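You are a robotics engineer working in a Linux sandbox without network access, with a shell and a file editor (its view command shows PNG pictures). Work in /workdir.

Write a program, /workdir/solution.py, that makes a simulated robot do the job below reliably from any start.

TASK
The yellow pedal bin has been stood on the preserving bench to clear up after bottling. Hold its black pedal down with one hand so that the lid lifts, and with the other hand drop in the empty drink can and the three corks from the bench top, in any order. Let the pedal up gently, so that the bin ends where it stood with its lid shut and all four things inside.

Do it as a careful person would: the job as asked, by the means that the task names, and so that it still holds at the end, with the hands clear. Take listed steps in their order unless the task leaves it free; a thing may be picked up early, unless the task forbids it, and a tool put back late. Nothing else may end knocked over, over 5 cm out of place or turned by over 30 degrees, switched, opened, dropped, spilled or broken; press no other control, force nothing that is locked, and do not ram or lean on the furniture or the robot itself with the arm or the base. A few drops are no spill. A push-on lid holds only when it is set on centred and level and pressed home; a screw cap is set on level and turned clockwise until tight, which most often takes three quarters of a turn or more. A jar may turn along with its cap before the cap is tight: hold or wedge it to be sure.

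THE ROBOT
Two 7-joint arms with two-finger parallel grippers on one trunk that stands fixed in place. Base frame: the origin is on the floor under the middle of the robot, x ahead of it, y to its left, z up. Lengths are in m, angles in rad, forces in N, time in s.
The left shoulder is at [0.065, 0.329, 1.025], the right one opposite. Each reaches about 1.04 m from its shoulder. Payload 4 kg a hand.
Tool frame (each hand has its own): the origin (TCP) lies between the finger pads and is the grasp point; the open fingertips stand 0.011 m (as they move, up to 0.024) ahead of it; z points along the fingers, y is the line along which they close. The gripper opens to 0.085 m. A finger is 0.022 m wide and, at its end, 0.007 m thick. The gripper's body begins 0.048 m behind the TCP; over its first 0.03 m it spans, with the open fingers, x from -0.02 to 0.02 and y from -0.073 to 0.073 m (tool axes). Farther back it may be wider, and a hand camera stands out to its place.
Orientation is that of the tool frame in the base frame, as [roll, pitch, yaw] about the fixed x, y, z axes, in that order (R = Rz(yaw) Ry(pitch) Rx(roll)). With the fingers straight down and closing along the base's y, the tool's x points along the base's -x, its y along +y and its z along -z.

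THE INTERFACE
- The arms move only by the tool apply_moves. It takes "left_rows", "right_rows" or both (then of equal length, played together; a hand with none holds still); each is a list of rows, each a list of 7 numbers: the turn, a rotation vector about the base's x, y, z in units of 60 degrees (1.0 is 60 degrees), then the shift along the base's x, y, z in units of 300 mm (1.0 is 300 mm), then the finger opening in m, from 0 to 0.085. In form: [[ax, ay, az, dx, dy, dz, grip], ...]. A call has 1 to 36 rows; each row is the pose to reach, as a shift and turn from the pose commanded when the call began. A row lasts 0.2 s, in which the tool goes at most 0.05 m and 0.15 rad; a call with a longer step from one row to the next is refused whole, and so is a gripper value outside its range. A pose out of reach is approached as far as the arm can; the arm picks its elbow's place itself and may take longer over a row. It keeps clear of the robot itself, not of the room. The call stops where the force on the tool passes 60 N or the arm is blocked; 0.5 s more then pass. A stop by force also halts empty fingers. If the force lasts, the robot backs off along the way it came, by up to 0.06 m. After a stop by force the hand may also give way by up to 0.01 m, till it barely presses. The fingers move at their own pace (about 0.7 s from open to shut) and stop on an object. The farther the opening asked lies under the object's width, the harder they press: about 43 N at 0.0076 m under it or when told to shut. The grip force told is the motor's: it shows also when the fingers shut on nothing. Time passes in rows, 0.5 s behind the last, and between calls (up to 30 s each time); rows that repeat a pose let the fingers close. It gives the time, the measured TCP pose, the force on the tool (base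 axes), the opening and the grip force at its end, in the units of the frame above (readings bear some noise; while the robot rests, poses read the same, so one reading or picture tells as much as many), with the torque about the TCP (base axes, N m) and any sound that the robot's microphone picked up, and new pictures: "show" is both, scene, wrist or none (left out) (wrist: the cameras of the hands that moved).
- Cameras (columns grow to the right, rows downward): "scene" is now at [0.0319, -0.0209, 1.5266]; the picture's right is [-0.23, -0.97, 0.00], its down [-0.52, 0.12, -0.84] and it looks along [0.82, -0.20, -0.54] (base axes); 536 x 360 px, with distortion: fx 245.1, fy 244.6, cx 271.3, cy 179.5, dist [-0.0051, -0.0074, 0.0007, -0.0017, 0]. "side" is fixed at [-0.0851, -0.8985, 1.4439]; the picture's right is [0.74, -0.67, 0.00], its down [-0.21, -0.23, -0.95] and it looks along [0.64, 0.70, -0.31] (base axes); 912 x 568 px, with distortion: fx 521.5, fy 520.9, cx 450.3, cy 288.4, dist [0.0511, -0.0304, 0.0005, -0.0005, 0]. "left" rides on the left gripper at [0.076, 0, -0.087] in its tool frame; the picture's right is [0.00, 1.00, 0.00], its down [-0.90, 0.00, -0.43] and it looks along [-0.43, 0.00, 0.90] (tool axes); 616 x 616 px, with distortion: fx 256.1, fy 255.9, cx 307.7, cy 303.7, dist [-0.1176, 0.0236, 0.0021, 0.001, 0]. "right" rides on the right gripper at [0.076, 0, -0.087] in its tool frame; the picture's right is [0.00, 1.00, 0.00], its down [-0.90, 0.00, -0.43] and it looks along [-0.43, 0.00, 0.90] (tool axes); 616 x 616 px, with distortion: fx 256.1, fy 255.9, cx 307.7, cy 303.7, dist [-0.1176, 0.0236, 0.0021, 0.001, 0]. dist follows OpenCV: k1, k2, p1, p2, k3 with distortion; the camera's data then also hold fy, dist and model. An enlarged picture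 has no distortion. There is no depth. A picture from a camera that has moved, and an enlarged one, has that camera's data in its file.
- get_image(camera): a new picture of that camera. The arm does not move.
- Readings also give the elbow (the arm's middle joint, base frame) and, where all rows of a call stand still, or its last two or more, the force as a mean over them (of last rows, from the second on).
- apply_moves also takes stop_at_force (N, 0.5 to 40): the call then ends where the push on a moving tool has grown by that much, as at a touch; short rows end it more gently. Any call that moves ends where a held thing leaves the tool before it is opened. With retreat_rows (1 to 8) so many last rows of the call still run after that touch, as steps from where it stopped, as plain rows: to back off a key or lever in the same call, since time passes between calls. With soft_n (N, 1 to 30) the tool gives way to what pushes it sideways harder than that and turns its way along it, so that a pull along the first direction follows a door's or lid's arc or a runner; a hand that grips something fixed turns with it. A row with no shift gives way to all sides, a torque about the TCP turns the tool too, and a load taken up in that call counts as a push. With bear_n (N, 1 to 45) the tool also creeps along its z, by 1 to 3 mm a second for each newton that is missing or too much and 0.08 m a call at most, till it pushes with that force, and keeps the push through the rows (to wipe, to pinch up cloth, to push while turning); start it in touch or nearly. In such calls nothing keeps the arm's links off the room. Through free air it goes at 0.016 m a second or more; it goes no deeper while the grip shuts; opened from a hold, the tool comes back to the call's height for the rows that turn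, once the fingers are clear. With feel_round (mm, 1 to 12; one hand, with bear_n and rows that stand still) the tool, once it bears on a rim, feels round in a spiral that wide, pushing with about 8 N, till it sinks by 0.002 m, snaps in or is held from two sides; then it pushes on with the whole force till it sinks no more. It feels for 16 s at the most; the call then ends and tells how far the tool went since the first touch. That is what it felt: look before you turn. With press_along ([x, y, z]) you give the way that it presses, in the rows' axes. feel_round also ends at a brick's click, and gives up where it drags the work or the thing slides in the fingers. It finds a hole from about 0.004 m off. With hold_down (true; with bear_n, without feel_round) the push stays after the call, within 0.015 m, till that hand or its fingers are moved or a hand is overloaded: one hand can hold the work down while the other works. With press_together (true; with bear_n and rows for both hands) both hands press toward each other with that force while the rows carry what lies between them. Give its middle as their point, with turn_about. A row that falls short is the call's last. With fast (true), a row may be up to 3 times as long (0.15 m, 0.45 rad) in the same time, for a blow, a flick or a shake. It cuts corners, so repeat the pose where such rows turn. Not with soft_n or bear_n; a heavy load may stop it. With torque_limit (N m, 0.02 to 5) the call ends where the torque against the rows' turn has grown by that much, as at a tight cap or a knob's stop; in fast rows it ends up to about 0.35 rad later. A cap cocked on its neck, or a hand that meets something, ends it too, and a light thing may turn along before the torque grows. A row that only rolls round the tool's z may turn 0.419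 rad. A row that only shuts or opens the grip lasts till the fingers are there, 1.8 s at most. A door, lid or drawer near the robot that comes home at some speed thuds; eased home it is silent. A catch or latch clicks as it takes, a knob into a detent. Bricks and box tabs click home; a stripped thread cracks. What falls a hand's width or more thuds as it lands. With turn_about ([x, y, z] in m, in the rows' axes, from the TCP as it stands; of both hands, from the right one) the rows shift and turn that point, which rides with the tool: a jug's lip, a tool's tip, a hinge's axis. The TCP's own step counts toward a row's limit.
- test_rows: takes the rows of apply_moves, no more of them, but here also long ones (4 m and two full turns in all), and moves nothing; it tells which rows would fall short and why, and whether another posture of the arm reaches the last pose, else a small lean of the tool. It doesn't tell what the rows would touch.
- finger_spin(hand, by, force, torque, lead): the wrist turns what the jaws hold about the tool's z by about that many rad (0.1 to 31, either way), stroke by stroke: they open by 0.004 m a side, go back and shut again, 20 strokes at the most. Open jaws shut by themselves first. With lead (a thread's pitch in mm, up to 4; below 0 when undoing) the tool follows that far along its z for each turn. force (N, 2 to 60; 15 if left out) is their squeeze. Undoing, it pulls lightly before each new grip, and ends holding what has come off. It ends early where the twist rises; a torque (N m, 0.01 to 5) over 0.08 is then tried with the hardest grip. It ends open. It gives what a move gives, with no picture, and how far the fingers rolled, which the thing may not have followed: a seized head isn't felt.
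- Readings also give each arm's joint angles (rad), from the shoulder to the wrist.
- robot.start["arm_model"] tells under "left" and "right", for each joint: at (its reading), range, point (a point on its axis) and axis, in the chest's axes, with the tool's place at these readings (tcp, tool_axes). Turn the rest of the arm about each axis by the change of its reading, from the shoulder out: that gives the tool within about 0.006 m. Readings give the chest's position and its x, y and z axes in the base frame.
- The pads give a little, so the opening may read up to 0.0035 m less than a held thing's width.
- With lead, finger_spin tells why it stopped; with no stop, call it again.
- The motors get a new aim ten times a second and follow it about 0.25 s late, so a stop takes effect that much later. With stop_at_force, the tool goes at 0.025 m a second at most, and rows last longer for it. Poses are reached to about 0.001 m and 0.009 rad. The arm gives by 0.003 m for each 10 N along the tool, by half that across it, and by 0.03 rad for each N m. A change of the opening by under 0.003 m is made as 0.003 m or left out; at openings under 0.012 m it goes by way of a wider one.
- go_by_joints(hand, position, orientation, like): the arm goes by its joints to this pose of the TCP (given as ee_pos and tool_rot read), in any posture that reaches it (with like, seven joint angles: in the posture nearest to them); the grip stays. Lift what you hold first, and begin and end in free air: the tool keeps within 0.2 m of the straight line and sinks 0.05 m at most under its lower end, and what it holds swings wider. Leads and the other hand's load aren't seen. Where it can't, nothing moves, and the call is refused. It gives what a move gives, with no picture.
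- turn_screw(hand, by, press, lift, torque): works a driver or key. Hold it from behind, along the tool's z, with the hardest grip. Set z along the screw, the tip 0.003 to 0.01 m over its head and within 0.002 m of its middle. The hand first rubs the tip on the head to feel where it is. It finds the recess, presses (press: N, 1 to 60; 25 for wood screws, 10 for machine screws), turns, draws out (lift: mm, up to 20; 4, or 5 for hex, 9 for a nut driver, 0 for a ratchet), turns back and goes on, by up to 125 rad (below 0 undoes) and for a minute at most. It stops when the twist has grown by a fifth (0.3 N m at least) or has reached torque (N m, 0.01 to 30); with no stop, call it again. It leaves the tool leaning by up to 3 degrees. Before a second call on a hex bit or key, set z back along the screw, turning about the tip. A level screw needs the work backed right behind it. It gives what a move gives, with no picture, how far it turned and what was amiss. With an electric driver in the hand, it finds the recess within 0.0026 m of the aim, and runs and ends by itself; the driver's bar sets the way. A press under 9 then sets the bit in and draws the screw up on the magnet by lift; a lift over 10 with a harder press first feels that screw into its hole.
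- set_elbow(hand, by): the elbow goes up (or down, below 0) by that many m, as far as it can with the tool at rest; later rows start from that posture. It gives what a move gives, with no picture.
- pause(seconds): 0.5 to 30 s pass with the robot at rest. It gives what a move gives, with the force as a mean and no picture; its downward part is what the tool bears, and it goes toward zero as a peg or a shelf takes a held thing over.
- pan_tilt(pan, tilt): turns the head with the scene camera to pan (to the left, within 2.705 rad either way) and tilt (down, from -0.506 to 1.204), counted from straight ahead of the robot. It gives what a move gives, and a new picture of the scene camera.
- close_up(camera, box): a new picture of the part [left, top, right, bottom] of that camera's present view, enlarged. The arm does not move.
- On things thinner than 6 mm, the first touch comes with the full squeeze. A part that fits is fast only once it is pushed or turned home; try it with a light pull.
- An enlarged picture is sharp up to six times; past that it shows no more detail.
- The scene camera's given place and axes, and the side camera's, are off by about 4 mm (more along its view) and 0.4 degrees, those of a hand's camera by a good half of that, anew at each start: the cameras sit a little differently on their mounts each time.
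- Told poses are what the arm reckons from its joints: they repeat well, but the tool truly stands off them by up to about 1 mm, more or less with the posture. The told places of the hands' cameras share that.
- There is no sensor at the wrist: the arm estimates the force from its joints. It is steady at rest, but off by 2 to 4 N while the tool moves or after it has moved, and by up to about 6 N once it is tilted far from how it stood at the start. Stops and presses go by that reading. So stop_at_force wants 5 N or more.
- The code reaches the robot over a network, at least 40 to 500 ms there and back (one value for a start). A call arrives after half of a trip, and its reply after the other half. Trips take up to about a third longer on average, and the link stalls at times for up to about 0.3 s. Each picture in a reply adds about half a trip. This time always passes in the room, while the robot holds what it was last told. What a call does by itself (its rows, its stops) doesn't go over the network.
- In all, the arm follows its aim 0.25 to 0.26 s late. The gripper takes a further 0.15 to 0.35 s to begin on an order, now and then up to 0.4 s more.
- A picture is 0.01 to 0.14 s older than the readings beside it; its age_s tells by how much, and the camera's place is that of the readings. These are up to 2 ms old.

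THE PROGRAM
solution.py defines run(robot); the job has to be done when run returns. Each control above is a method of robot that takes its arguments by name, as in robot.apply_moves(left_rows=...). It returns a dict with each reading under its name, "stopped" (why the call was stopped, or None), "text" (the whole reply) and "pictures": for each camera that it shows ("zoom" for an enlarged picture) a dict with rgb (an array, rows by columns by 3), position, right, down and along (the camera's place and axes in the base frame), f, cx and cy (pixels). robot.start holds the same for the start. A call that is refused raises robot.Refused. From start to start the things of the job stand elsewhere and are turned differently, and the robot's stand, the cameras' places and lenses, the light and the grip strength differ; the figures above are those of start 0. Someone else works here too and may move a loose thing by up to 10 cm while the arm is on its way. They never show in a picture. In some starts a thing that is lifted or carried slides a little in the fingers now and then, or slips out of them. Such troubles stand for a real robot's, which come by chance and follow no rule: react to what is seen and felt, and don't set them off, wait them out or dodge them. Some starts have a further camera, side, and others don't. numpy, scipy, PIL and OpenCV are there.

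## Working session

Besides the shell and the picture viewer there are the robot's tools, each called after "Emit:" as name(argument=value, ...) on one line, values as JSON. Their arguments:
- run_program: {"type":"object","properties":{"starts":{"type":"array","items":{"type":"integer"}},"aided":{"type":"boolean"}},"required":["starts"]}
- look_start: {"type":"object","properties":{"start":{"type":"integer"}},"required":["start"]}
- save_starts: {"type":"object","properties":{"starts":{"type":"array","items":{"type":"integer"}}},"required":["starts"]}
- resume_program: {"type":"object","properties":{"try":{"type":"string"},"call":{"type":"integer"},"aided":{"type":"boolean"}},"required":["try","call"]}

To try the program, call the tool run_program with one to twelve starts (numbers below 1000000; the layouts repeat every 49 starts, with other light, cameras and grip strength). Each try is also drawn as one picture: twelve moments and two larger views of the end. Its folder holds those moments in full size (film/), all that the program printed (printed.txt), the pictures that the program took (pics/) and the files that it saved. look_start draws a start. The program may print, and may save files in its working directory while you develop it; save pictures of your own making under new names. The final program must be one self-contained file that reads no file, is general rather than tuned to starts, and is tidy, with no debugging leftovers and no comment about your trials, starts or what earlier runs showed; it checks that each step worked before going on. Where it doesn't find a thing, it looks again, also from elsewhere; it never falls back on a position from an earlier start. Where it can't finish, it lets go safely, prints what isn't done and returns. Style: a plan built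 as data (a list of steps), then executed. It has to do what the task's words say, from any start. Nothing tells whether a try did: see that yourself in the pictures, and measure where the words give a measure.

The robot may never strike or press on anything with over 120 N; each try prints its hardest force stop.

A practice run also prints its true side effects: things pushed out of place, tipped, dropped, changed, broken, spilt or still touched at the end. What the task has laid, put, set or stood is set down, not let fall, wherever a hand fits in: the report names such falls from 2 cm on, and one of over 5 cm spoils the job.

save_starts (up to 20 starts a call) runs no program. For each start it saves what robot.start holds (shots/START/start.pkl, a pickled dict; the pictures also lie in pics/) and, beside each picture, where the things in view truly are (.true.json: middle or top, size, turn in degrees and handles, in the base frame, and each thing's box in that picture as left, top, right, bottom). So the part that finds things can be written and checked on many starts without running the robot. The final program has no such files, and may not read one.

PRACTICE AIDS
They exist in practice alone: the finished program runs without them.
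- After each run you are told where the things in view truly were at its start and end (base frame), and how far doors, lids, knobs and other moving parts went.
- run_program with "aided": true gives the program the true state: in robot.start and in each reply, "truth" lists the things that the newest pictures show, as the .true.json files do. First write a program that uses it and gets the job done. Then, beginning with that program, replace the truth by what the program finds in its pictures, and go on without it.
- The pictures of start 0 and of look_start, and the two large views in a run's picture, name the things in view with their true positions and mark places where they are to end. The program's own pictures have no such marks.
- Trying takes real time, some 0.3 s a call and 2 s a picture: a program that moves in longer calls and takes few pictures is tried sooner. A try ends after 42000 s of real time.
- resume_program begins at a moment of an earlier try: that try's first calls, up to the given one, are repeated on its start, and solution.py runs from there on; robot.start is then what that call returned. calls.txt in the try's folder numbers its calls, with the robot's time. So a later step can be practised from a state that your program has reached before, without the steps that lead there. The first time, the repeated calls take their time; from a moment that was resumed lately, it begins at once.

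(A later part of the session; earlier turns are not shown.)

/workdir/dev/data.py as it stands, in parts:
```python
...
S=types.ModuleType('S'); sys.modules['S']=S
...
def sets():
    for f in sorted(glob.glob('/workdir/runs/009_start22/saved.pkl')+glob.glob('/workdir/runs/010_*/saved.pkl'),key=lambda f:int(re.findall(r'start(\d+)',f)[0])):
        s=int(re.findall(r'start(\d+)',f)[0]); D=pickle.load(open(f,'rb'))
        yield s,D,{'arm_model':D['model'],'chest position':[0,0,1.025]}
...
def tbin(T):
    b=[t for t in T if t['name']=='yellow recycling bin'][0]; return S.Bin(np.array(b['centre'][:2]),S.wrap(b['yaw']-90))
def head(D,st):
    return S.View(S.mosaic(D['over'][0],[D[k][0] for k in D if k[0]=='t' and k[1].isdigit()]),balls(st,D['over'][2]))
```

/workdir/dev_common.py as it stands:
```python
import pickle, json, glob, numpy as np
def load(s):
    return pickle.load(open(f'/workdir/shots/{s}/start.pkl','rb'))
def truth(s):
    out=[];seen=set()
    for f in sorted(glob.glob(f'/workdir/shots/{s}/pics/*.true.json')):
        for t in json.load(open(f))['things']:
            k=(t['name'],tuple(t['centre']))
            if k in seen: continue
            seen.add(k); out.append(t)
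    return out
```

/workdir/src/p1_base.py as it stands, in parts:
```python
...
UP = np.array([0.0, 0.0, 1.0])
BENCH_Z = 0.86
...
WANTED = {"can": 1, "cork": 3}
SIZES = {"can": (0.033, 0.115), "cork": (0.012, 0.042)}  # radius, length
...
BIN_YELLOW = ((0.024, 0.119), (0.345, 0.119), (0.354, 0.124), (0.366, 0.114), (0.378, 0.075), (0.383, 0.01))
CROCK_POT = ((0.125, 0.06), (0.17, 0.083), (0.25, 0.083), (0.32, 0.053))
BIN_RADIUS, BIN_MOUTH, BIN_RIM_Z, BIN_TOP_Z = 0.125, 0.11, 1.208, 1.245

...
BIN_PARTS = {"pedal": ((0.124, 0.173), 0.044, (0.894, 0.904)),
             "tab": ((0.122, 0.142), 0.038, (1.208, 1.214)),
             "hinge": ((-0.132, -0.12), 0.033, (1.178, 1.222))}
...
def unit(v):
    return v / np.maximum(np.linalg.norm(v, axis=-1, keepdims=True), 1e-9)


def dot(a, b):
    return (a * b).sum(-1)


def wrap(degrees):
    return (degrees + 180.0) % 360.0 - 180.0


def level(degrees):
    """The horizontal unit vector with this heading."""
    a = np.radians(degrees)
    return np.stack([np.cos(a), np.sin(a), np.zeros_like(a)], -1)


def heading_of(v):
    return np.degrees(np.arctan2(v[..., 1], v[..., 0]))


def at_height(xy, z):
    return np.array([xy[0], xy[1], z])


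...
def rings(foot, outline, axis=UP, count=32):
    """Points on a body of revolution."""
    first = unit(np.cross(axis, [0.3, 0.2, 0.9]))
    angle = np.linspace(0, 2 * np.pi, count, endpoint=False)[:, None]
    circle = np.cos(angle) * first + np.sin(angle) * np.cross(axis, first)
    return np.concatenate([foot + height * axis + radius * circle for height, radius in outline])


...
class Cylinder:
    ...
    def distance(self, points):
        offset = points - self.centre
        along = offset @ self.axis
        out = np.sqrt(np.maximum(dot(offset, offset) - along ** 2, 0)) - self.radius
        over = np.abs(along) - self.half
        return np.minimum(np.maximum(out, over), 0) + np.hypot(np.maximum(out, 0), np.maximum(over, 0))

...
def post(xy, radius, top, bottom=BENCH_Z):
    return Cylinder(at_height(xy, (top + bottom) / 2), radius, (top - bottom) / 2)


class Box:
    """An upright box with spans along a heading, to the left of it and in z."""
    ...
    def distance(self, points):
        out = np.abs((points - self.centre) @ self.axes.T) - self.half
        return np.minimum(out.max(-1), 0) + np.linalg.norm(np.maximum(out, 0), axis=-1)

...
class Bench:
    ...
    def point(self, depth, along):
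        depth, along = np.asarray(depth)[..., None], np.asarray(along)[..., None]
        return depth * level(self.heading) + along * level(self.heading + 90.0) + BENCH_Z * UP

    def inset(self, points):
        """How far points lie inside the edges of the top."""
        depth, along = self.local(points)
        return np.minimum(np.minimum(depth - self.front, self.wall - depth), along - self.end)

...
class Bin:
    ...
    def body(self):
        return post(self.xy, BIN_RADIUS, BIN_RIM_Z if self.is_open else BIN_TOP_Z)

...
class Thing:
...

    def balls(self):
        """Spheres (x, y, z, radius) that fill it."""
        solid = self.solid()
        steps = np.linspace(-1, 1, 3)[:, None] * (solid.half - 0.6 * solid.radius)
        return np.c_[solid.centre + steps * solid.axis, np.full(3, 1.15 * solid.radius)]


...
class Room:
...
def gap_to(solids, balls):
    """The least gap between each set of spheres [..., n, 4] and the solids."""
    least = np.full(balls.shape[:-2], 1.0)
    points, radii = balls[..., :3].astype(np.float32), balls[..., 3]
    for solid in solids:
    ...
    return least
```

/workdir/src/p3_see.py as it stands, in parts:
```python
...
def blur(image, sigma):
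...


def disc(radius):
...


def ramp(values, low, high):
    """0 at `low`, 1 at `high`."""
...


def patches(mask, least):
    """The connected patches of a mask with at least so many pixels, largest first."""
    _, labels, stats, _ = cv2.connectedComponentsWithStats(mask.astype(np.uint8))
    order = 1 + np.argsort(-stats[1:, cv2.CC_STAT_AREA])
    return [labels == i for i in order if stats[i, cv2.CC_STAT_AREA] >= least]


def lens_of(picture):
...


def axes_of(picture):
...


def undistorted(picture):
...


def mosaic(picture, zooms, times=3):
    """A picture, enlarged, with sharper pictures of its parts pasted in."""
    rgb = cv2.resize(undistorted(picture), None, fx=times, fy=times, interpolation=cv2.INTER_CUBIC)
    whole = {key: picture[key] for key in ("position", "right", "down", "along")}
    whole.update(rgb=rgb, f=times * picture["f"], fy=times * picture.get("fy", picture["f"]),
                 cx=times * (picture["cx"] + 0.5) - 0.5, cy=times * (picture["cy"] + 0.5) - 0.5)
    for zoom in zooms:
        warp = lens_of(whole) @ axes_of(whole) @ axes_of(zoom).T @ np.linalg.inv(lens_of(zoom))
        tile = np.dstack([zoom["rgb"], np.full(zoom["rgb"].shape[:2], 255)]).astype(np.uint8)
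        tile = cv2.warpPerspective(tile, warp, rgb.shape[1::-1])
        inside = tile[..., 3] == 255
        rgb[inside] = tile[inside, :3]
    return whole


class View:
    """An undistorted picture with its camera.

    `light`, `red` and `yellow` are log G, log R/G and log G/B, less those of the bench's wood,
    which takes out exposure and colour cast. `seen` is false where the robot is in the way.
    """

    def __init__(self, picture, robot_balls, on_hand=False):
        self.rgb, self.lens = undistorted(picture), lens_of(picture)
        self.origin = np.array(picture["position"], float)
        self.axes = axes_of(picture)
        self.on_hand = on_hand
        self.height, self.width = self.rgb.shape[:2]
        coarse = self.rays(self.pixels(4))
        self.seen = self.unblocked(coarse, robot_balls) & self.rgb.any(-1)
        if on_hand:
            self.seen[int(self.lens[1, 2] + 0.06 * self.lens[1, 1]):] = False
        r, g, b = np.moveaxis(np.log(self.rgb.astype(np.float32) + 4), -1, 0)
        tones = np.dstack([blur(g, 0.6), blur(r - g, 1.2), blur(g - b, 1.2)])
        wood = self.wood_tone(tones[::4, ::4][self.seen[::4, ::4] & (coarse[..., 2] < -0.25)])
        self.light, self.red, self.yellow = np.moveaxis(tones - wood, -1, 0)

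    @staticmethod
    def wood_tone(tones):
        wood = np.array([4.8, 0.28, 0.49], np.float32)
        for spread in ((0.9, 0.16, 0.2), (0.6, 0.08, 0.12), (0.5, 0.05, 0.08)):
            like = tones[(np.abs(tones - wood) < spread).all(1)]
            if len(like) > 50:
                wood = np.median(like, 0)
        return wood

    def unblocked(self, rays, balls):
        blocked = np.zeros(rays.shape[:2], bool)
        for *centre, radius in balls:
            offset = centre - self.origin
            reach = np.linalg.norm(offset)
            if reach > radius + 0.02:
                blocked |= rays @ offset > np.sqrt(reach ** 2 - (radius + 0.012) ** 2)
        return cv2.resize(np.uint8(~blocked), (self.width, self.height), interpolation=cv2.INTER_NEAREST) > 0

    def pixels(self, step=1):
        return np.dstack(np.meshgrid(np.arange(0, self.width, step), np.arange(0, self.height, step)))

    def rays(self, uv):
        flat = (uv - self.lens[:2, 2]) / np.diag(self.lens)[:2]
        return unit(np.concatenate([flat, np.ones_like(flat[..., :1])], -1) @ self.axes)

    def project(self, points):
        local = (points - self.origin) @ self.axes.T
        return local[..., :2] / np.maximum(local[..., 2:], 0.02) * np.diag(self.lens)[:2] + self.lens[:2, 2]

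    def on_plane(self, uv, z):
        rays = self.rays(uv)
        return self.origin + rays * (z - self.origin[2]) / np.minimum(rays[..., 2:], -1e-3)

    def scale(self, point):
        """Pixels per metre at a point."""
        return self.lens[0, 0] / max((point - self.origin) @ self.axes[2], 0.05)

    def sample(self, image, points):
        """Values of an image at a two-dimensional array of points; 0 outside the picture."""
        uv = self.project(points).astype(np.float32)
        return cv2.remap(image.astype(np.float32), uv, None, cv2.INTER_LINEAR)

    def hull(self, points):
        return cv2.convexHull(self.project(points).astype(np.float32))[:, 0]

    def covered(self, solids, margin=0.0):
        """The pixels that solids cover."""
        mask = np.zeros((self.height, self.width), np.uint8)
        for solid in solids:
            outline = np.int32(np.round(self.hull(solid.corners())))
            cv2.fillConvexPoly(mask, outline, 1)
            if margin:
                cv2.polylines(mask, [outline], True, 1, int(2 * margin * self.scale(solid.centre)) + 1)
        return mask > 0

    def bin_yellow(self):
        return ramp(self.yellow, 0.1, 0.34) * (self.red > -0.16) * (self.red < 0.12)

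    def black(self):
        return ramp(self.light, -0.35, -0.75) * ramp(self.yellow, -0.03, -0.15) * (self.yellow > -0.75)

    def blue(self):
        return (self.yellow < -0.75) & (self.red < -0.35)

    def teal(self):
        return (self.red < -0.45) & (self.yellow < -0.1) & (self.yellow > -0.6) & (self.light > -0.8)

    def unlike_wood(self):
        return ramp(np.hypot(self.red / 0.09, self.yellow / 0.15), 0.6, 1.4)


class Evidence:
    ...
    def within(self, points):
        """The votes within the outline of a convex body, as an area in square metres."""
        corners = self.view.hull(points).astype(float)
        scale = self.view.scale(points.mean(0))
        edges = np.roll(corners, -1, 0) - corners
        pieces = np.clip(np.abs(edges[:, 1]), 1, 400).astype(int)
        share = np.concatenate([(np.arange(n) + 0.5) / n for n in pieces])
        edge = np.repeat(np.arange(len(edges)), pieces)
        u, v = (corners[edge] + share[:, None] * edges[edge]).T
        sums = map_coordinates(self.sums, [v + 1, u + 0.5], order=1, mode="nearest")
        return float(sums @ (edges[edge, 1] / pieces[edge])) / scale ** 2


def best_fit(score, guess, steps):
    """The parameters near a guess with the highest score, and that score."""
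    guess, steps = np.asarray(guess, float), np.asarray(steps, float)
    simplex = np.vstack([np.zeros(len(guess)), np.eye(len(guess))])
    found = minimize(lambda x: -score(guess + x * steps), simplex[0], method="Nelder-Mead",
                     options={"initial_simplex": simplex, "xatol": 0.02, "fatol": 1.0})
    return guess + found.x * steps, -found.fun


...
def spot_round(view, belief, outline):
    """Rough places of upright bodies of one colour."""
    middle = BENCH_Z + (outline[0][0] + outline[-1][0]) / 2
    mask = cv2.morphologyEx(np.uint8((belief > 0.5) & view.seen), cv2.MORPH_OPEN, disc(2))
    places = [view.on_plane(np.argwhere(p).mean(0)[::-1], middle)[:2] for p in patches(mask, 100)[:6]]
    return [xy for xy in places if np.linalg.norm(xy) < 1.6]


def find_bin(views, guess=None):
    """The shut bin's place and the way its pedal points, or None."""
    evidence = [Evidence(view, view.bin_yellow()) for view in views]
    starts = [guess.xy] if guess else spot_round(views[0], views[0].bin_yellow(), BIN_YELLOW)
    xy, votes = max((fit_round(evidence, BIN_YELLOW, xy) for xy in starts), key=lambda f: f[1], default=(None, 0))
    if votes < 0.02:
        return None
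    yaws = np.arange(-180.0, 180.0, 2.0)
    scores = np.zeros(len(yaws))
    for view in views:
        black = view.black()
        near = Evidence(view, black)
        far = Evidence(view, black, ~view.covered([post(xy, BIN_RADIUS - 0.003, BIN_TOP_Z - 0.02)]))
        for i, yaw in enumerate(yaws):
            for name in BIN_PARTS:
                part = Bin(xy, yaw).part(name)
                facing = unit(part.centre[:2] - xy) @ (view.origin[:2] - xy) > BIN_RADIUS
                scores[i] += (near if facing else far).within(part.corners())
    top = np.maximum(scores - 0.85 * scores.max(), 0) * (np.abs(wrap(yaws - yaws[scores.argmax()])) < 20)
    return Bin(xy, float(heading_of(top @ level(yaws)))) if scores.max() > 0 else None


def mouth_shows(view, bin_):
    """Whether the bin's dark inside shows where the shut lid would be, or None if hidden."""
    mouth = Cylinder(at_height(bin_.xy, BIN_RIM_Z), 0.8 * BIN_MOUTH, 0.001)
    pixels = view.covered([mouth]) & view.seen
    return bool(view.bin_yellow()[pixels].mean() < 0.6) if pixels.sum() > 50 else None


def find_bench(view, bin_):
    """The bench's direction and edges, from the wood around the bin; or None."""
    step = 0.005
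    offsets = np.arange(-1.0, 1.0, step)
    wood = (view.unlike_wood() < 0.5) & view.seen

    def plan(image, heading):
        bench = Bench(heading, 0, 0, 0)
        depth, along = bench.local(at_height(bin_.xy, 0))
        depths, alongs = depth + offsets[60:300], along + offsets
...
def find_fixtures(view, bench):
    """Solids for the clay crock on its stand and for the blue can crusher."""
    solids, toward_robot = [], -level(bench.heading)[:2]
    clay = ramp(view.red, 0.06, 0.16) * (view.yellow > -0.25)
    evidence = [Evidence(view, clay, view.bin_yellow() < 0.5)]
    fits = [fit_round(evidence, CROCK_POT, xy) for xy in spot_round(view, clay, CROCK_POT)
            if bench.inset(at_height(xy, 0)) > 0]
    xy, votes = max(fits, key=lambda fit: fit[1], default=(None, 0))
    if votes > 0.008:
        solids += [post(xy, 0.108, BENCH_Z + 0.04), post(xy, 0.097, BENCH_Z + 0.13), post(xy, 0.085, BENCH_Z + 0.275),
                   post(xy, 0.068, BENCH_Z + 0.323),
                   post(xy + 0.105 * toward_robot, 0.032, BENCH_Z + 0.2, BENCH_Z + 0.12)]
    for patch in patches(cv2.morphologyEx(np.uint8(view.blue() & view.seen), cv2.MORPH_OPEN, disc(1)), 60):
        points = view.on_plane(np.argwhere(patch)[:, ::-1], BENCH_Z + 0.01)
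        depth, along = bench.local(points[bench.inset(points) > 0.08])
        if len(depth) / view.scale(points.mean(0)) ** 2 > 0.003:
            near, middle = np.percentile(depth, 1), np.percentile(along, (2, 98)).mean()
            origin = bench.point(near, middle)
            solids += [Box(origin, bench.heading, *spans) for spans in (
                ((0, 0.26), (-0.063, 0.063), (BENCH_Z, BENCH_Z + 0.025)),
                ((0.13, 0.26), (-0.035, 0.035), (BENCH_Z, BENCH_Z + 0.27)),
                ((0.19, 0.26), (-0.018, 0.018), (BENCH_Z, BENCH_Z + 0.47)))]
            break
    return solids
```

```bash
cd /workdir; python3 - <<'E'
p='src/p3_see.py'; s=open(p).read()
s=s[:s.index('class View:')]
s=s.replace('''        rgb[inside] = tile[inside, :3]
''','''        rgb[inside] = np.clip(tile[inside, :3] * (rgb[inside].mean() / tile[inside, :3].mean()), 1, 255)
''')
s=s.replace('''def patches(mask, least):
    """The connected patches of a mask with at least so many pixels, largest first."""
    _, labels, stats, _ = cv2.connectedComponentsWithStats(mask.astype(np.uint8))
    order = 1 + np.argsort(-stats[1:, cv2.CC_STAT_AREA])
    return [labels == i for i in order if stats[i, cv2.CC_STAT_AREA] >= least]
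''','''def patches(mask, thickness, least):
    """The pixels (u, v) of each connected patch that is thick and large enough, largest first."""
    mask = cv2.morphologyEx(np.uint8(mask), cv2.MORPH_OPEN, disc(thickness / 2))
    _, labels, stats, _ = cv2.connectedComponentsWithStats(mask)
    order = 1 + np.argsort(-stats[1:, cv2.CC_STAT_AREA])
    return [np.argwhere(labels == i)[:, ::-1] for i in order[:12] if stats[i, cv2.CC_STAT_AREA] >= least]
''')
s+='''class View:
    """An undistorted picture with its camera.

    `light`, `red` and `yellow` are log G, log R/G and log G/B, less those of the bench's wood,
    which takes out exposure and colour cast. `seen` is false where the robot is in the way.
    """

    def __init__(self, picture, robot_balls, on_hand=False):
        self.rgb, self.lens = undistorted(picture), lens_of(picture)
        self.origin, self.axes = np.array(picture["position"], float), axes_of(picture)
        self.on_hand = on_hand
        self.height, self.width = self.rgb.shape[:2]
        self.coarse = np.dstack(np.meshgrid(np.arange(0, self.width, 4), np.arange(0, self.height, 4)))
        rays = self.rays(self.coarse)
        self.seen = self.enlarged(self.unblocked(rays, robot_balls)) & self.rgb.any(-1)
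        if on_hand:
            self.seen[int(self.lens[1, 2] + 0.06 * self.lens[1, 1]):] = False
        r, g, b = np.moveaxis(np.log(self.rgb.astype(np.float32) + 4), -1, 0)
        tones = np.dstack([blur(g, 0.6), blur(r - g, 1.2), blur(g - b, 1.2)])
        wood = self.wood_tone(tones[::4, ::4][self.seen[::4, ::4] & (rays[..., 2] < -0.25)])
        self.light, self.red, self.yellow = np.moveaxis(tones - wood, -1, 0)

    @staticmethod
    def wood_tone(tones):
        wood = np.array([4.8, 0.28, 0.49], np.float32)
        for spread in ((0.9, 0.16, 0.2), (0.6, 0.08, 0.12), (0.5, 0.05, 0.08)):
            like = tones[(np.abs(tones - wood) < spread).all(1)]
            if len(like) > 50:
                wood = np.median(like, 0)
        return wood

    def unblocked(self, rays, balls):
        blocked = np.zeros(rays.shape[:2], bool)
        for *centre, radius in balls:
            offset = centre - self.origin
            reach = np.linalg.norm(offset)
            if reach > radius + 0.02:
                blocked |= rays @ offset > np.sqrt(reach ** 2 - (radius + 0.012) ** 2)
        return ~blocked

    def enlarged(self, coarse_mask):
        return np.kron(coarse_mask, np.ones((4, 4), bool))[:self.height, :self.width]

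    def rays(self, uv):
        flat = (uv - self.lens[:2, 2]) / np.diag(self.lens)[:2]
        return unit(np.concatenate([flat, np.ones_like(flat[..., :1])], -1) @ self.axes)

    def project(self, points):
        local = (points - self.origin) @ self.axes.T
        return local[..., :2] / np.maximum(local[..., 2:], 0.02) * np.diag(self.lens)[:2] + self.lens[:2, 2]

    def on_plane(self, uv, z):
        rays = self.rays(uv)
        return self.origin + rays * (z - self.origin[2]) / np.minimum(rays[..., 2:], -1e-3)

    def scale(self, point):
        """Pixels per metre at a point, as the mean of both directions."""
        offset = point - self.origin
        depth = max(offset @ self.axes[2], 0.05)
        return self.lens[0, 0] * np.sqrt(np.linalg.norm(offset) / depth) / depth

    def sample(self, image, points):
        """Values of an image at a two-dimensional array of points; 0 outside the picture."""
        uv = self.project(points).astype(np.float32)
        return cv2.remap(image.astype(np.float32), uv, None, cv2.INTER_LINEAR)

    def hull(self, points):
        return cv2.convexHull(self.project(points).astype(np.float32))[:, 0]

    def area(self, points):
        """The area in square metres that a convex body shows."""
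        return cv2.contourArea(self.hull(points)) / self.scale(points.mean(0)) ** 2

    def covered(self, solids, margin=0.0, above=0.0):
        """The pixels that solids cover, or their parts above a height."""
        mask = np.zeros((self.height, self.width), np.uint8)
        for solid in solids:
            corners = np.maximum(solid.corners(), [-9, -9, above])
            corners = corners[(corners - self.origin) @ self.axes[2] > 0.02]
            if len(corners) > 2:
                outline = np.int32(np.round(self.hull(corners)))
                cv2.fillConvexPoly(mask, outline, 1)
                cv2.polylines(mask, [outline], True, 1, int(2 * margin * self.scale(solid.centre)) + 1)
        return mask > 0

    def over(self, bench, inset):
        """The pixels that look at the bench's top."""
        return self.enlarged(bench.inset(self.on_plane(self.coarse, BENCH_Z)) > inset)

    def bin_yellow(self):
        return ramp(self.yellow, 0.1, 0.34) * (self.red > -0.16) * (self.red < 0.12)

    def black(self):
        return ramp(self.light, -0.3, -0.7) * ramp(self.yellow, 0.02, -0.12) * (self.yellow > -0.75)

    def clay(self):
        return ramp(self.red, 0.05, 0.15) * (self.yellow > -0.3)

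    def blue(self):
        return (self.yellow < -0.75) & (self.red < -0.35)

    def teal(self):
        return (self.red < -0.4) & (self.yellow < -0.1) & (self.yellow > -0.6) & (self.light > -0.8)

    def green(self):
        return (self.red < -0.22) & (self.yellow > -0.05)

    def unlike_wood(self):
        return ramp(np.hypot(self.red / 0.11, self.yellow / 0.17), 0.6, 1.4)

    def glassy(self):
        """The faint green that glass gives to the wood behind it."""
        tint, wood = 0.6 * self.yellow - self.red, np.float32(self.seen & (self.unlike_wood() < 0.5))
        usual = blur((tint * wood)[::4, ::4], 12) / (blur(wood[::4, ::4], 12) + 1e-3)
        tint = blur(tint, 1.5) - cv2.resize(usual, (self.width, self.height))
        return ramp(tint, 0.012, 0.045) * (np.abs(self.yellow) < 0.15) * (self.red > -0.2)

    def speckled(self):
        """Cork: the colour of wood, but with edges in all directions instead of a grain."""
        du, dv = (cv2.Sobel(self.light, cv2.CV_32F, *order) / 8 for order in ((1, 0), (0, 1)))
        uu, uv, vv = (blur(product, 2.5) for product in (du * du, du * dv, dv * dv))
        weaker = np.sqrt(np.maximum((uu + vv) / 2 - np.hypot((uu - vv) / 2, uv), 0))
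        red, yellow = blur(self.red, 3), blur(self.yellow, 3)
        return ramp(weaker, 0.02, 0.06) * (np.abs(red) < 0.15) * (np.abs(yellow + 0.07) < 0.25)


class Evidence:
    """Per-pixel votes for (+1) and against (-1) something, to be summed within outlines."""

    def __init__(self, view, belief, valid=True):
        self.view = view
        votes = (2 * belief.astype(np.float32) - 1) * (view.seen & valid)
        self.sums = np.pad(np.cumsum(votes, 1, np.float32), ((1, 1), (1, 0)))

    def within(self, points):
        """The votes within the outline of a convex body, as an area in square metres."""
        corners = self.view.hull(points).astype(float)
        edges = np.roll(corners, -1, 0) - corners
        pieces = np.clip(np.abs(edges[:, 1]), 1, 400).astype(int)
        edge = np.repeat(np.arange(len(edges)), pieces)
        share = (np.arange(len(edge)) - (np.cumsum(pieces) - pieces)[edge] + 0.5) / pieces[edge]
        u, v = (corners[edge] + share[:, None] * edges[edge]).T
        sums = map_coordinates(self.sums, [v + 1, u + 0.5], order=1, mode="nearest")
        return float(sums @ (edges[edge, 1] / pieces[edge]))
'''
s=s.replace('''"""The votes within the outline of a convex body, as an area in square metres."""''','''"""The votes within the outline of a convex body."""''')
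s=s.replace('''    def area(self, points):
        """The area in square metres that a convex body shows."""
        return cv2.contourArea(self.hull(points)) / self.scale(points.mean(0)) ** 2

''','')
s+='''
    def share(self, points):
        """The same as a share of the outline's area."""
        return self.within(points) / max(cv2.contourArea(self.view.hull(points)), 1.0)
'''
open(p,'w').write(s)
E
cat > src/p4_find.py <<'E'


# ---------------------------------------------------------------- finding things

def best_fit(score, guess, steps):
    """The parameters near a guess with the highest score."""
    guess, steps = np.asarray(guess, float), np.asarray(steps, float)
    simplex = np.vstack([np.zeros(len(guess)), np.eye(len(guess))])
    found = minimize(lambda x: -score(guess + x * steps), simplex[0], method="Nelder-Mead",
                     options={"initial_simplex": simplex, "xatol": 0.02, "fatol": 1e3})
    return guess + found.x * steps


def standing(xy, outline):
    return rings(at_height(xy, BENCH_Z), outline)


def fit_round(evidence, outline, starts):
    """The best place for an upright body of revolution, and the greatest share of votes for it."""
    if not len(starts):
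        return None, 0.0
    weights = [(3.0 if e.view.on_hand else 1.0) / e.view.scale(at_height(starts[0], 1.0)) ** 2 for e in evidence]

    def score(xy):
        return 1e6 * np.dot(weights, [e.within(standing(xy, outline)) for e in evidence])

    xy = max((best_fit(score, start, (0.02, 0.02)) for start in starts), key=score)
    return xy, max(e.share(standing(xy, outline)) for e in evidence)


def spot_round(view, belief, outline):
    """Rough places of upright bodies of one colour."""
    middle = BENCH_Z + (outline[0][0] + outline[-1][0]) / 2
    places = [view.on_plane(uv.mean(0), middle)[:2] for uv in patches((belief > 0.5) & view.seen, 4, 100)[:4]]
    return [xy for xy in places if np.linalg.norm(xy) < 1.6]


def find_bin(views, guess=None):
    """The shut bin's place and the way its pedal points, or None."""
    starts = [guess.xy] if guess else spot_round(views[0], views[0].bin_yellow(), BIN_YELLOW)
    xy, share = fit_round([Evidence(view, view.bin_yellow()) for view in views], BIN_YELLOW, starts)
    if share < 0.1:
        return None
    yaws = np.arange(-180.0, 180.0, 2.0)
    scores = np.zeros(len(yaws))
    for view in views:
        belief = 0.35 + 0.65 * view.black()
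        near = Evidence(view, belief)
        far = Evidence(view, belief, ~view.covered([post(xy, BIN_RADIUS - 0.003, BIN_TOP_Z - 0.02)]))
        for (i, yaw), name in itertools.product(enumerate(yaws), BIN_PARTS):
            part = Bin(xy, yaw).part(name)
            facing = unit(part.centre[:2] - xy) @ (view.origin[:2] - xy) > BIN_RADIUS
            scores[i] += (near if facing else far).within(part.corners()) / view.scale(part.centre) ** 2
    top = np.maximum(scores - scores.max() + 0.1 * np.ptp(scores), 0)
    top *= np.abs(wrap(yaws - yaws[scores.argmax()])) < 20
    return Bin(xy, float(heading_of(top @ level(yaws))))


def mouth_shows(view, bin_):
    """Whether the bin's dark inside shows where the shut lid would be, or None if hidden."""
    mouth = Cylinder(at_height(bin_.xy, BIN_RIM_Z), 0.8 * BIN_MOUTH, 0.001)
    pixels = view.covered([mouth]) & view.seen
    return bool(view.bin_yellow()[pixels].mean() < 0.6) if pixels.sum() > 50 else None


def find_bench(view, bin_):
    """The bench's direction and edges, from the wood around the bin; or None."""
    offsets = np.arange(-1.0, 1.0, 0.005)
    wood = (view.unlike_wood() < 0.5) & view.seen

    def plan(image, heading):
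        bench = Bench(heading, 0, 0, 0)
        depth, along = bench.local(at_height(bin_.xy, 0))
        depths, alongs = depth + offsets[60:300], along + offsets
        return view.sample(image, bench.point(depths[:, None], alongs[None, :])), depths, alongs

    def straightness(heading):
        return (np.diff(plan(wood, heading)[0].sum(1), axis=0).clip(None, 0) ** 2).sum()

    heading = max(heading_of(bin_.xy) + np.arange(-45.0, 45.0, 1.5), key=straightness)
    heading = float(max(heading + np.arange(-1.5, 1.6, 0.25), key=straightness))
    share, depths, alongs = plan(wood, heading)
    rows = share.sum(1)
    middle = int(np.argmin(np.abs(offsets[60:300])))
    back = middle + int(np.argmax(rows[middle:-4] - rows[middle + 4:])) + 2
    columns = share[back - 80:back - 10].mean(0) > 0.25
    if rows[back - 10] < 60 or not columns.any():
        return None
    light = plan(view.light, heading)[0]
    shown = (plan(view.seen, heading)[0] > 0.99) & columns
    rises = ((light[2:] - light[:-2] > 0.15) & shown[2:] & shown[:-2]).sum(1)[:back - 85]
    front = np.nonzero(rises >= 0.5 * rises.max())[0][-1] + 1
    return Bench(heading, depths[front], depths[back], alongs[np.argmax(columns)])


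def find_fixtures(view, bench):
    """Solids for the clay crock on its stand and for the blue can crusher."""
    solids = []
    starts = [xy for xy in spot_round(view, view.clay(), CROCK_POT) if bench.inset(at_height(xy, 0)) > 0]
    xy, share = fit_round([Evidence(view, view.clay(), view.bin_yellow() < 0.5)], CROCK_POT, starts)
    if share > 0.2:
        solids += [post(xy, radius, BENCH_Z + top) for radius, top in CROCK_STEPS]
        solids += [post(xy - 0.105 * level(bench.heading)[:2], 0.032, BENCH_Z + 0.2, BENCH_Z + 0.12)]
    for uv in patches(view.blue() & view.seen, 2, 60)[:1]:
        points = view.on_plane(uv, BENCH_Z + 0.01)
        depth, along = bench.local(points[bench.inset(points) > 0.08])
        if len(depth) > 60:
            origin = bench.point(np.percentile(depth, 1), np.percentile(along, (2, 98)).mean())
            solids += [Box(origin, bench.heading, span, (-half, half), (BENCH_Z, BENCH_Z + top))
                       for span, half, top in CRUSHER_STEPS]
    return solids


def likely_places(view, belief, bench, solids, size, least):
    """Free places on the bench where the belief is strongest over a body of this size, best first."""
    (radius, length), step = size, 0.004
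    middle = bench.local(view.origin)[1]
    cells = bench.point(np.arange(bench.front, bench.wall, step)[:, None],
                        np.arange(max(bench.end, middle - 1.0), middle + 1.0, step)[None, :])
    strength = blur(np.mean([view.sample(belief, cells + share * length * UP) for share in (0.2, 0.5, 0.8)], 0),
                    0.5 * radius / step)
    peaks = (strength > least) & (strength >= cv2.dilate(strength, disc(1.5 * radius / step)))
    places = cells[peaks][np.argsort(-strength[peaks])]
    probes = np.c_[places + 0.02 * UP, np.full(len(places), 0.5 * radius)]
    return places[gap_to(solids, probes[:, None]) > 0][:8, :2]


def fit_thing(evidence, kind, xy):
    """The thing near a place, standing or lying, and the share of votes for it."""
    radius = SIZES[kind][0]

    def votes(x):
        return evidence.within(Thing(kind, x[:2], *x[2:]).outline())

    upright = best_fit(votes, xy, (radius / 2, radius / 2))
    lying = best_fit(votes, max(([*xy, heading] for heading in range(0, 180, 20)), key=votes),
                     (radius / 2, radius / 2, 15))
    best = lying if votes(lying) > 1.15 * max(votes(upright), 0) else upright
    thing = Thing(kind, best[:2], *best[2:])
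    return thing, evidence.share(thing.outline())


def find_can(view, room):
    """The can, known by the teal of its label, as a list of one or none."""
    teal, others = view.teal() & view.seen, room.fixtures + room.clutter + room.bin.solids()
    valid = teal | view.over(room.bench, 0.015) & ~view.covered(others, 0.004)
    evidence = Evidence(view, view.unlike_wood(), valid)
    places = [view.on_plane(uv.mean(0), BENCH_Z + 0.07) for uv in patches(teal, 2, 25)[:3]]
    fits = [fit_thing(evidence, "can", place[:2]) for place in places
            if room.bench.inset(place) > -0.02 and min(solid.distance(place) for solid in others) > 0]
    return [thing for thing, share in sorted(fits, key=lambda fit: -fit[1])[:1] if share > 0.2]


def find_corks(view, room, cans):
    others = room.fixtures + room.clutter + room.bin.solids() + [can.solid() for can in cans]
    belief = view.speckled()
    valid = view.seen & ~view.covered(others, 0.004, above=BENCH_Z + 0.045)
    corks = []
    for xy in likely_places(view, belief * valid, room.bench, others, SIZES["cork"], 0.25):
        cork, share = fit_thing(Evidence(view, belief, valid), "cork", xy)
        if share > 0.3:
            corks.append(cork)
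            valid &= ~view.covered([cork.solid()], 0.002)
    return corks[:WANTED["cork"]]


def find_things(view, room):
    cans = find_can(view, room)
    return cans + find_corks(view, room, cans)


def standing_in(view, uv):
    """An upright cylinder that accounts for a patch of the picture."""
    offsets = (view.on_plane(uv, BENCH_Z) - view.origin)[:, :2]
    middle = heading_of(offsets.mean(0))
    low, high = np.percentile(wrap(heading_of(offsets) - middle), (0.5, 99.5))
    near, far = np.percentile(np.linalg.norm(offsets, axis=1), (0.5, 99.5))
    sine = np.sin(np.radians(high - low) / 2)
    radius = near * sine
    height = (view.origin[2] - BENCH_Z) * (1 - (near + radius) / far)
    return post(view.origin + (near + 0.5 * radius) * level(middle + (low + high) / 2), radius,
                BENCH_Z + np.clip(height, 1.6 * radius, 0.2))


def find_clutter(view, room):
    """Solids for whatever else stands on the bench: coloured things, and the glass cruet."""
    known = room.fixtures + room.bin.solids() + [thing.solid() for thing in room.things]
    free = view.seen & view.over(room.bench, 0.03) & ~view.covered(known, 0.012)
    green, strange = view.green(), np.hypot(view.red, view.yellow) > 0.25
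    solids = [standing_in(view, uv) for mask in (green, strange & ~green)
              for uv in patches(mask & free, view.width / 100, view.width ** 2 / 2000)]
    glassy, valid = view.glassy(), view.over(room.bench, 0.0) & ~view.covered(known) & ~strange
    for xy in likely_places(view, glassy * valid * view.seen, room.bench, known + solids, CRUET, 0.4)[:2]:
        xy, share = fit_round([Evidence(view, glassy, valid)], CRUET_GLASS, [xy])
        if share > 0.15:
            solids.append(post(xy, CRUET[0], BENCH_Z + CRUET[1]))
    return solids
E
python3 - <<'E'
p='/workdir/src/p1_base.py'; s=open(p).read()
s=s.replace('''BIN_RADIUS, BIN_MOUTH''','''CRUET_GLASS = ((0.0, 0.026), (0.02, 0.032), (0.06, 0.031), (0.085, 0.02))
CRUET = (0.033, 0.087)
CROCK_STEPS = ((0.108, 0.04), (0.097, 0.13), (0.085, 0.275), (0.068, 0.323))  # radius, height
CRUSHER_STEPS = (((0, 0.26), 0.063, 0.025), ((0.13, 0.26), 0.035, 0.27), ((0.19, 0.26), 0.018, 0.47))
BIN_RADIUS, BIN_MOUTH''')
s=s.replace('''    def balls(self):
        """Spheres (x, y, z, radius) that fill it."""''','''    def outline(self):
        """Points on the part of it that stands out from the wood."""
        solid, length = self.solid(), SIZES[self.kind][1]
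        return rings(solid.centre - length / 2 * solid.axis, OUTLINES[self.kind], solid.axis, 16)

    def balls(self):
        """Spheres (x, y, z, radius) that fill it."""''')
s=s.replace('''CROCK_POT =''','''OUTLINES = {"can": ((0.014, 0.033), (0.1, 0.033), (0.115, 0.028)), "cork": ((0.0, 0.0125), (0.042, 0.0125))}
CROCK_POT =''')
open(p,'w').write(s)
E
cd dev; cat > t_head.py <<'E'
from data import *
ims=[]
for s,D,st in sets():
    T=D['over'][1]; tb=tbin(T); t0=time.time()
    v=head(D,st); b=S.find_bin([v]); be=S.find_bench(v,b); room=S.Room(b,be,S.find_fixtures(v,be))
    room.things=S.find_things(v,room); room.clutter=S.find_clutter(v,room)
    print(s,'bin',(b.xy-tb.xy)*1000//1,round(S.wrap(b.yaw-tb.yaw)),'bench',round(be.heading,1),np.array([be.front,be.wall,be.end]),'fix',[f.centre[:2] for f in room.fixtures if (isinstance(f,S.Cylinder) and f.radius>.1) or (isinstance(f,S.Box) and f.half[2]<.02)],round(time.time()-t0,1))
    TT=[t for t in D['start_truth']+T]
    def err(xy,n):
        c=[np.array(t['centre'][:2]) for t in TT if n in t['name']]
        return min(((xy-x)*1000//1 for x in c),key=np.linalg.norm) if c else None
    print('   ',[(t.kind,err(t.xy,t.kind if t.kind=='cork' else 'lemonade'),t.lying) for t in room.things])
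    print('   ',[(c.centre[:2],round(c.radius,3),round(2*c.half,3)) for c in room.clutter],'cruet',[t['centre'] for t in TT if 'cruet' in t['name']][:1],'lettuce',[t['centre'] for t in TT if 'lettuce' in t['name']][:1])
    for hh in ('bleft','bright'):
        if hh in D:
            w=view(D,st,hh); bw=S.find_bin([w],b); print('   ',hh,(bw.xy-tb.xy)*1000//1,round(S.wrap(bw.yaw-tb.yaw)),[(t.kind,err(t.xy,t.kind if t.kind=='cork' else 'lemonade'),t.lying) for t in S.find_things(w,room)])
    for hh in ('gleft','gright'):
        if hh in D:
            w=view(D,st,hh); print('   ',hh,[(t.kind,err(t.xy,t.kind if t.kind=='cork' else 'lemonade'),t.lying) for t in S.find_things(w,room)])
    o=v.rgb.copy()
    for so in room.fixtures+room.clutter+[t.solid() for t in room.things]+b.solids(): cv2.polylines(o,[np.int32(v.hull(so.corners()))],True,(0,255,255),2)
    cv2.polylines(o,[np.int32(v.project(be.point(np.array([be.front,be.front,be.wall,be.wall]),np.array([.7,be.end,be.end,.7]))))],False,(255,0,255),2)
    ims.append(cv2.resize(o[200:950],None,fx=.4,fy=.4,interpolation=cv2.INTER_AREA))
ims+= [ims[0]*0]*(-len(ims)%3)
cv2.imwrite('../view/a.png',np.vstack([np.hstack(ims[i:i+3]) for i in range(0,len(ims),3)])[...,::-1])
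E
python3 t_head.py 2>&1 | sed 's/array//g; s/np.float64//g'
```

```text
0 bin [5. 0.] -1 bench 0.2 [ 0.455  1.055 -0.672] fix [([0.894, 0.386]), ([ 0.851, -0.424])] 1.2
    [('can', ([  9., -13.]), None), ('cork', ([4., 0.]), None), ('cork', ([ 4., -2.]), None), ('cork', ([ 4., -1.]), None)]
    [(([0.545, 0.866]), (0.046), (0.166)), (([0.906, 0.954]), (0.112), (0.179)), (([0.563, 0.616]), (0.053), (0.086)), (([0.733, 1.019]), (0.092), (0.181)), (([0.758, 0.777]), (0.079), (0.127)), (([0.559, 0.235]), 0.033, 0.087)] cruet [[0.55, 0.231, 0.902]] lettuce [[0.55, 0.6, 0.906]]
    bleft [3. 2.] 2 [('cork', ([ 447., -269.]), (132.37944405267694))]
    bright [-2. -3.] 0 []
    gleft [('cork', ([0., 3.]), None), ('cork', ([3., 3.]), None), ('cork', ([3., 1.]), None)]
    gright [('can', ([ 0., -7.]), None)]
2 bin [3. 1.] 0 bench 0.1 [ 0.457  1.052 -0.658] fix [([0.891, 0.382]), ([ 0.846, -0.418])] 1.1
    [('can', ([ 6., -2.]), None), ('cork', ([2., 0.]), None), ('cork', ([4., 0.]), None), ('cork', ([5., 2.]), None)]
    [(([0.564, 0.612]), (0.053), (0.085)), (([0.934, 0.879]), (0.049), (0.079)), (([0.769, 0.751]), (0.065), (0.103)), (([0.56 , 0.412]), 0.033, 0.087)] cruet [[0.55, 0.408, 0.902]] lettuce [[0.55, 0.6, 0.906]]
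    bleft [ 7. -2.] -1 [('can', ([ 3., -3.]), None), ('cork', ([-117., -283.]), None)]
    bright [4. 3.] 2 []
    gleft [('cork', ([5., 2.]), None), ('cork', ([5., 3.]), None)]
    gright []
3 bin [1. 4.] -1 bench -0.4 [ 0.452  1.052 -0.447] fix [([0.895, 0.593]), ([ 0.845, -0.214])] 1.0
    [('can', ([2., 2.]), None), ('cork', ([2., 6.]), None), ('cork', ([2., 5.]), None), ('cork', ([1., 4.]), None)]
    [(([0.566, 0.834]), (0.054), (0.086)), (([0.926, 1.194]), (0.087), (0.14)), (([0.768, 0.99 ]), (0.081), (0.13)), (([0.56 , 0.377]), 0.033, 0.087)] cruet [[0.55, 0.367, 0.902]] lettuce []
    bleft [ 4. -4.] 2 [('cork', ([ 351., -599.]), (175.13820725112424))]
    bright [-2.  8.] 0 [('cork', ([1., 3.]), (44.90678531770733))]
    gleft [('cork', ([-1.,  1.]), None), ('cork', ([ 3., -2.]), None)]
    gright []
4 bin [-3.  0.] 2 bench -0.2 [ 0.447  1.047 -0.611] fix [([0.888, 0.436]), ([ 0.84 , -0.375])] 1.2
    [('can', ([-3., -4.]), None), ('cork', ([-4.,  3.]), None), ('cork', ([-4.,  3.]), None), ('cork', ([-4., -1.]), None)]
    [(([0.541, 0.924]), (0.045), (0.167)), (([0.903, 1.022]), (0.112), (0.179)), (([0.559, 0.673]), (0.054), (0.086)), (([0.733, 1.071]), (0.084), (0.188)), (([0.757, 0.832]), (0.081), (0.129)), (([0.552, 0.387]), 0.033, 0.087)] cruet [[0.55, 0.38, 0.902]] lettuce [[0.55, 0.65, 0.906]]
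    bleft [3. 1.] 0 []
    bright [-5.  4.] 5 [('cork', ([-3., -2.]), None)]
    gleft [('cork', ([1., 6.]), None), ('cork', ([3., 1.]), None)]
    gright [('cork', ([0., 2.]), None)]
5 bin [13. -9.] 2 bench 0.1 [ 0.463  1.073 -0.675] fix [([0.904, 0.377]), ([ 0.855, -0.43 ])] 1.3
    [('can', ([ 13., -12.]), None), ('cork', ([13., -7.]), None), ('cork', ([ 9., -8.]), None), ('cork', ([13., -7.]), None)]
    [(([0.581, 0.589]), (0.036), (0.074)), (([0.8  , 0.714]), (0.032), (0.121)), (([0.567, 0.247]), 0.033, 0.087)] cruet [[0.55, 0.25, 0.902]] lettuce [[0.55, 0.6, 0.906]]
    bleft [-1. -1.] 0 [('can', ([ 1., -2.]), None), ('cork', ([416., -35.]), None)]
    bright [2. 1.] 0 []
    gleft [('cork', ([-3.,  3.]), None), ('cork', ([-3.,  2.]), None), ('cork', ([-1.,  0.]), None)]
    gright [('cork', ([-2., -5.]), None), ('cork', ([-1., -3.]), None)]
6 bin [ 2. -1.] 1 bench 0.2 [ 0.506  1.096 -0.613] fix [([0.915, 0.409]), ([ 0.897, -0.371])] 1.2
    [('can', ([ 7., -4.]), None), ('cork', ([ 4., -3.]), None), ('cork', ([ 5., -3.]), None), ('cork', ([ 4., -2.]), None)]
    [(([0.6  , 0.911]), (0.047), (0.164)), (([0.962, 1.01 ]), (0.103), (0.165)), (([0.619, 0.664]), (0.053), (0.085)), (([0.671, 1.053]), (0.145), (0.2)), (([0.813, 0.822]), (0.081), (0.13)), (([0.575, 0.411]), 0.033, 0.087)] cruet [[0.566, 0.41, 0.902]] lettuce [[0.6, 0.65, 0.906]]
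    bright [-3.  2.] 5 [('cork', ([-2., -9.]), None), ('cork', ([ 0., -2.]), None), ('cork', ([  0., -12.]), None)]
    gleft [('cork', ([2., 1.]), None), ('cork', ([1., 0.]), None)]
    gright []
7 bin [-1. -3.] 1 bench -0.1 [ 0.455  1.05  -0.658] fix [([0.889, 0.379]), ([ 0.839, -0.419])] 1.3
    [('can', ([ 1., -5.]), None), ('cork', ([ 0., -2.]), None), ('cork', ([ 1., -1.]), None), ('cork', ([-1.,  0.]), None)]
    [(([0.552, 0.862]), (0.045), (0.164)), (([0.909, 0.947]), (0.111), (0.177)), (([0.567, 0.614]), (0.053), (0.085)), (([0.745, 1.   ]), (0.076), (0.175)), (([0.763, 0.771]), (0.081), (0.129)), (([0.559, 0.242]), 0.033, 0.087)] cruet [[0.55, 0.24, 0.902]] lettuce [[0.55, 0.6, 0.906]]
    bleft [-7. -2.] 3 []
    bright [4. 7.] 0 [('cork', ([-1.,  3.]), None)]
    gleft [('cork', ([-3., -2.]), None), ('cork', ([-6., -2.]), None)]
    gright [('can', ([ 5., -4.]), None), ('cork', ([4., 4.]), None)]
8 bin [3. 0.] -1 bench -0.9 [ 0.503  1.108 -0.69 ] fix [([0.948, 0.337]), ([ 0.889, -0.465])] 1.5
    [('can', ([-1.,  0.]), None), ('cork', ([3., 4.]), None), ('cork', ([3., 5.]), None), ('cork', ([1., 3.]), None)]
    [(([0.606, 0.829]), (0.048), (0.167)), (([0.979, 0.909]), (0.111), (0.178)), (([0.621, 0.573]), (0.054), (0.087)), (([0.801, 0.985]), (0.083), (0.175)), (([0.819, 0.738]), (0.081), (0.13)), (([0.612, 0.235]), 0.033, 0.087)] cruet [[0.6, 0.228, 0.902]] lettuce [[0.6, 0.55, 0.906]]
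    bleft [-3. -4.] -1 [('can', ([-14.,  -1.]), None)]
    bright [-1.  3.] 0 []
    gleft [('cork', ([-1., -1.]), None)]
    gright [('can', ([ 0., -1.]), None)]
9 bin [-4. -2.] -2 bench -0.1 [ 0.451  1.046 -0.609] fix [([0.886, 0.431]), ([ 0.839, -0.37 ])] 1.3
    [('can', ([ 0., -6.]), None), ('cork', ([-3., -1.]), None), ('cork', ([0., 1.]), None), ('cork', ([-3., -2.]), None)]
    [(([0.902, 1.011]), (0.11), (0.176)), (([0.553, 0.899]), (0.03), (0.168)), (([0.561, 0.666]), (0.053), (0.085)), (([0.738, 1.046]), (0.073), (0.177)), (([0.758, 0.823]), (0.082), (0.131)), (([0.555, 0.312]), 0.033, 0.087)] cruet [[0.55, 0.31, 0.902]] lettuce [[0.55, 0.65, 0.906]]
    bleft [-6.  2.] -5 [('cork', ([397., -55.]), None)]
    bright [-6. -1.] 1 [('cork', ([-1., -4.]), (69.79919331527495))]
    gleft [('cork', ([-2.,  0.]), None), ('cork', ([-1.,  0.]), None)]
    gright []
10 bin [13.  0.] 0 bench 0.1 [ 0.511  1.116 -0.615] fix [([0.956, 0.442]), ([ 0.909, -0.372])] 1.2
    [('can', ([12., -6.]), None), ('cork', ([10.,  4.]), None), ('cork', ([8., 3.]), None), ('cork', ([ 9., -1.]), None)]
    [(([0.627, 0.672]), (0.049), (0.079)), (([1.015, 0.956]), (0.033), (0.052)), (([0.835, 0.807]), (0.058), (0.104)), (([0.617, 0.24 ]), 0.033, 0.087)] cruet [[0.6, 0.233, 0.902]] lettuce [[0.6, 0.65, 0.906]]
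    bleft [5. 1.] 0 [('cork', ([ 454., -462.]), (173.4859657251486)), ('cork', ([121.,  25.]), (111.93177117216763))]
    bright [4. 0.] 1 [('cork', ([ 405., -482.]), (114.30116083487056))]
    gleft [('cork', ([2., 2.]), None)]
    gright []
11 bin [-2.  0.] 0 bench -0.2 [ 0.445  1.045 -0.655] fix [([0.886, 0.385]), ([ 0.836, -0.42 ])] 1.2
    [('can', ([-4., -3.]), None), ('cork', ([-3.,  1.]), None), ('cork', ([-6.,  1.]), None), ('cork', ([-4.,  1.]), None)]
    [(([0.542, 0.87 ]), (0.045), (0.166)), (([0.902, 0.958]), (0.112), (0.18)), (([0.558, 0.619]), (0.054), (0.086)), (([0.738, 1.014]), (0.082), (0.178)), (([0.757, 0.779]), (0.082), (0.13)), (([0.621, 0.366]), 0.033, 0.087)] cruet [[0.617, 0.36, 0.902]] lettuce [[0.55, 0.6, 0.906]]
    bleft [ 0. -1.] -1 []
    bright [5. 8.] 1 [('cork', ([ 1., -4.]), None)]
    gleft [('cork', ([-1., -1.]), None), ('cork', ([-1.,  0.]), None), ('cork', ([1., 1.]), None)]
    gright [('cork', ([ 4., -1.]), None)]
12 bin [4. 8.] 0 bench 0.6 [ 0.457  1.057 -0.66 ] fix [([0.89 , 0.392]), ([ 0.849, -0.413])] 1.3
    [('can', ([6., 4.]), None), ('cork', ([3., 8.]), None), ('cork', ([1., 5.]), None), ('cork', ([1., 5.]), None)]
    [(([0.542, 0.872]), (0.046), (0.166)), (([0.899, 0.963]), (0.109), (0.174)), (([0.561, 0.622]), (0.053), (0.086)), (([0.703, 1.077]), (0.131), (0.2)), (([0.757, 0.784]), (0.082), (0.131)), (([0.556, 0.498]), 0.033, 0.087)] cruet [[0.55, 0.485, 0.902]] lettuce [[0.55, 0.6, 0.906]]
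    bleft [ 7. -5.] 0 [('cork', ([ 167., -225.]), None)]
    bright [-2.  2.] 1 [('cork', ([ 0., -8.]), None), ('cork', ([7., 9.]), (134.86809485404666)), ('cork', ([ 152., -221.]), (113.15236096858166))]
    gleft [('cork', ([3., 2.]), None), ('cork', ([ 3., -1.]), None), ('cork', ([3., 0.]), None)]
    gright [('cork', ([ 2., -5.]), None), ('cork', ([ 2., -4.]), None)]
22 bin [-7. -5.] 1 bench 45.1 [ 0.494  1.084 -0.658] fix [([0.919, 0.331])] 1.2
    [('can', ([-4., -3.]), None), ('cork', ([-10., -11.]), None), ('cork', ([-4., -4.]), None), ('cork', ([-3., -5.]), None)]
    [(([0.281, 0.565]), 0.033, 0.087)] cruet [[0.283, 0.566, 0.902]] lettuce [[0.0, 0.849, 0.906]]
    bleft [ 8. -5.] -1 []
    bright [ 1. 10.] 2 [('can', ([1., 3.]), None), ('cork', ([-1., -2.]), None), ('cork', ([-282.,  415.]), None), ('cork', ([ 0., -2.]), (-0.1727491197815425))]
    gleft [('cork', ([ 1., -1.]), None), ('cork', ([ 0., -4.]), None)]
    gright [('cork', ([2., 0.]), None), ('cork', ([-1.,  1.]), None)]
```

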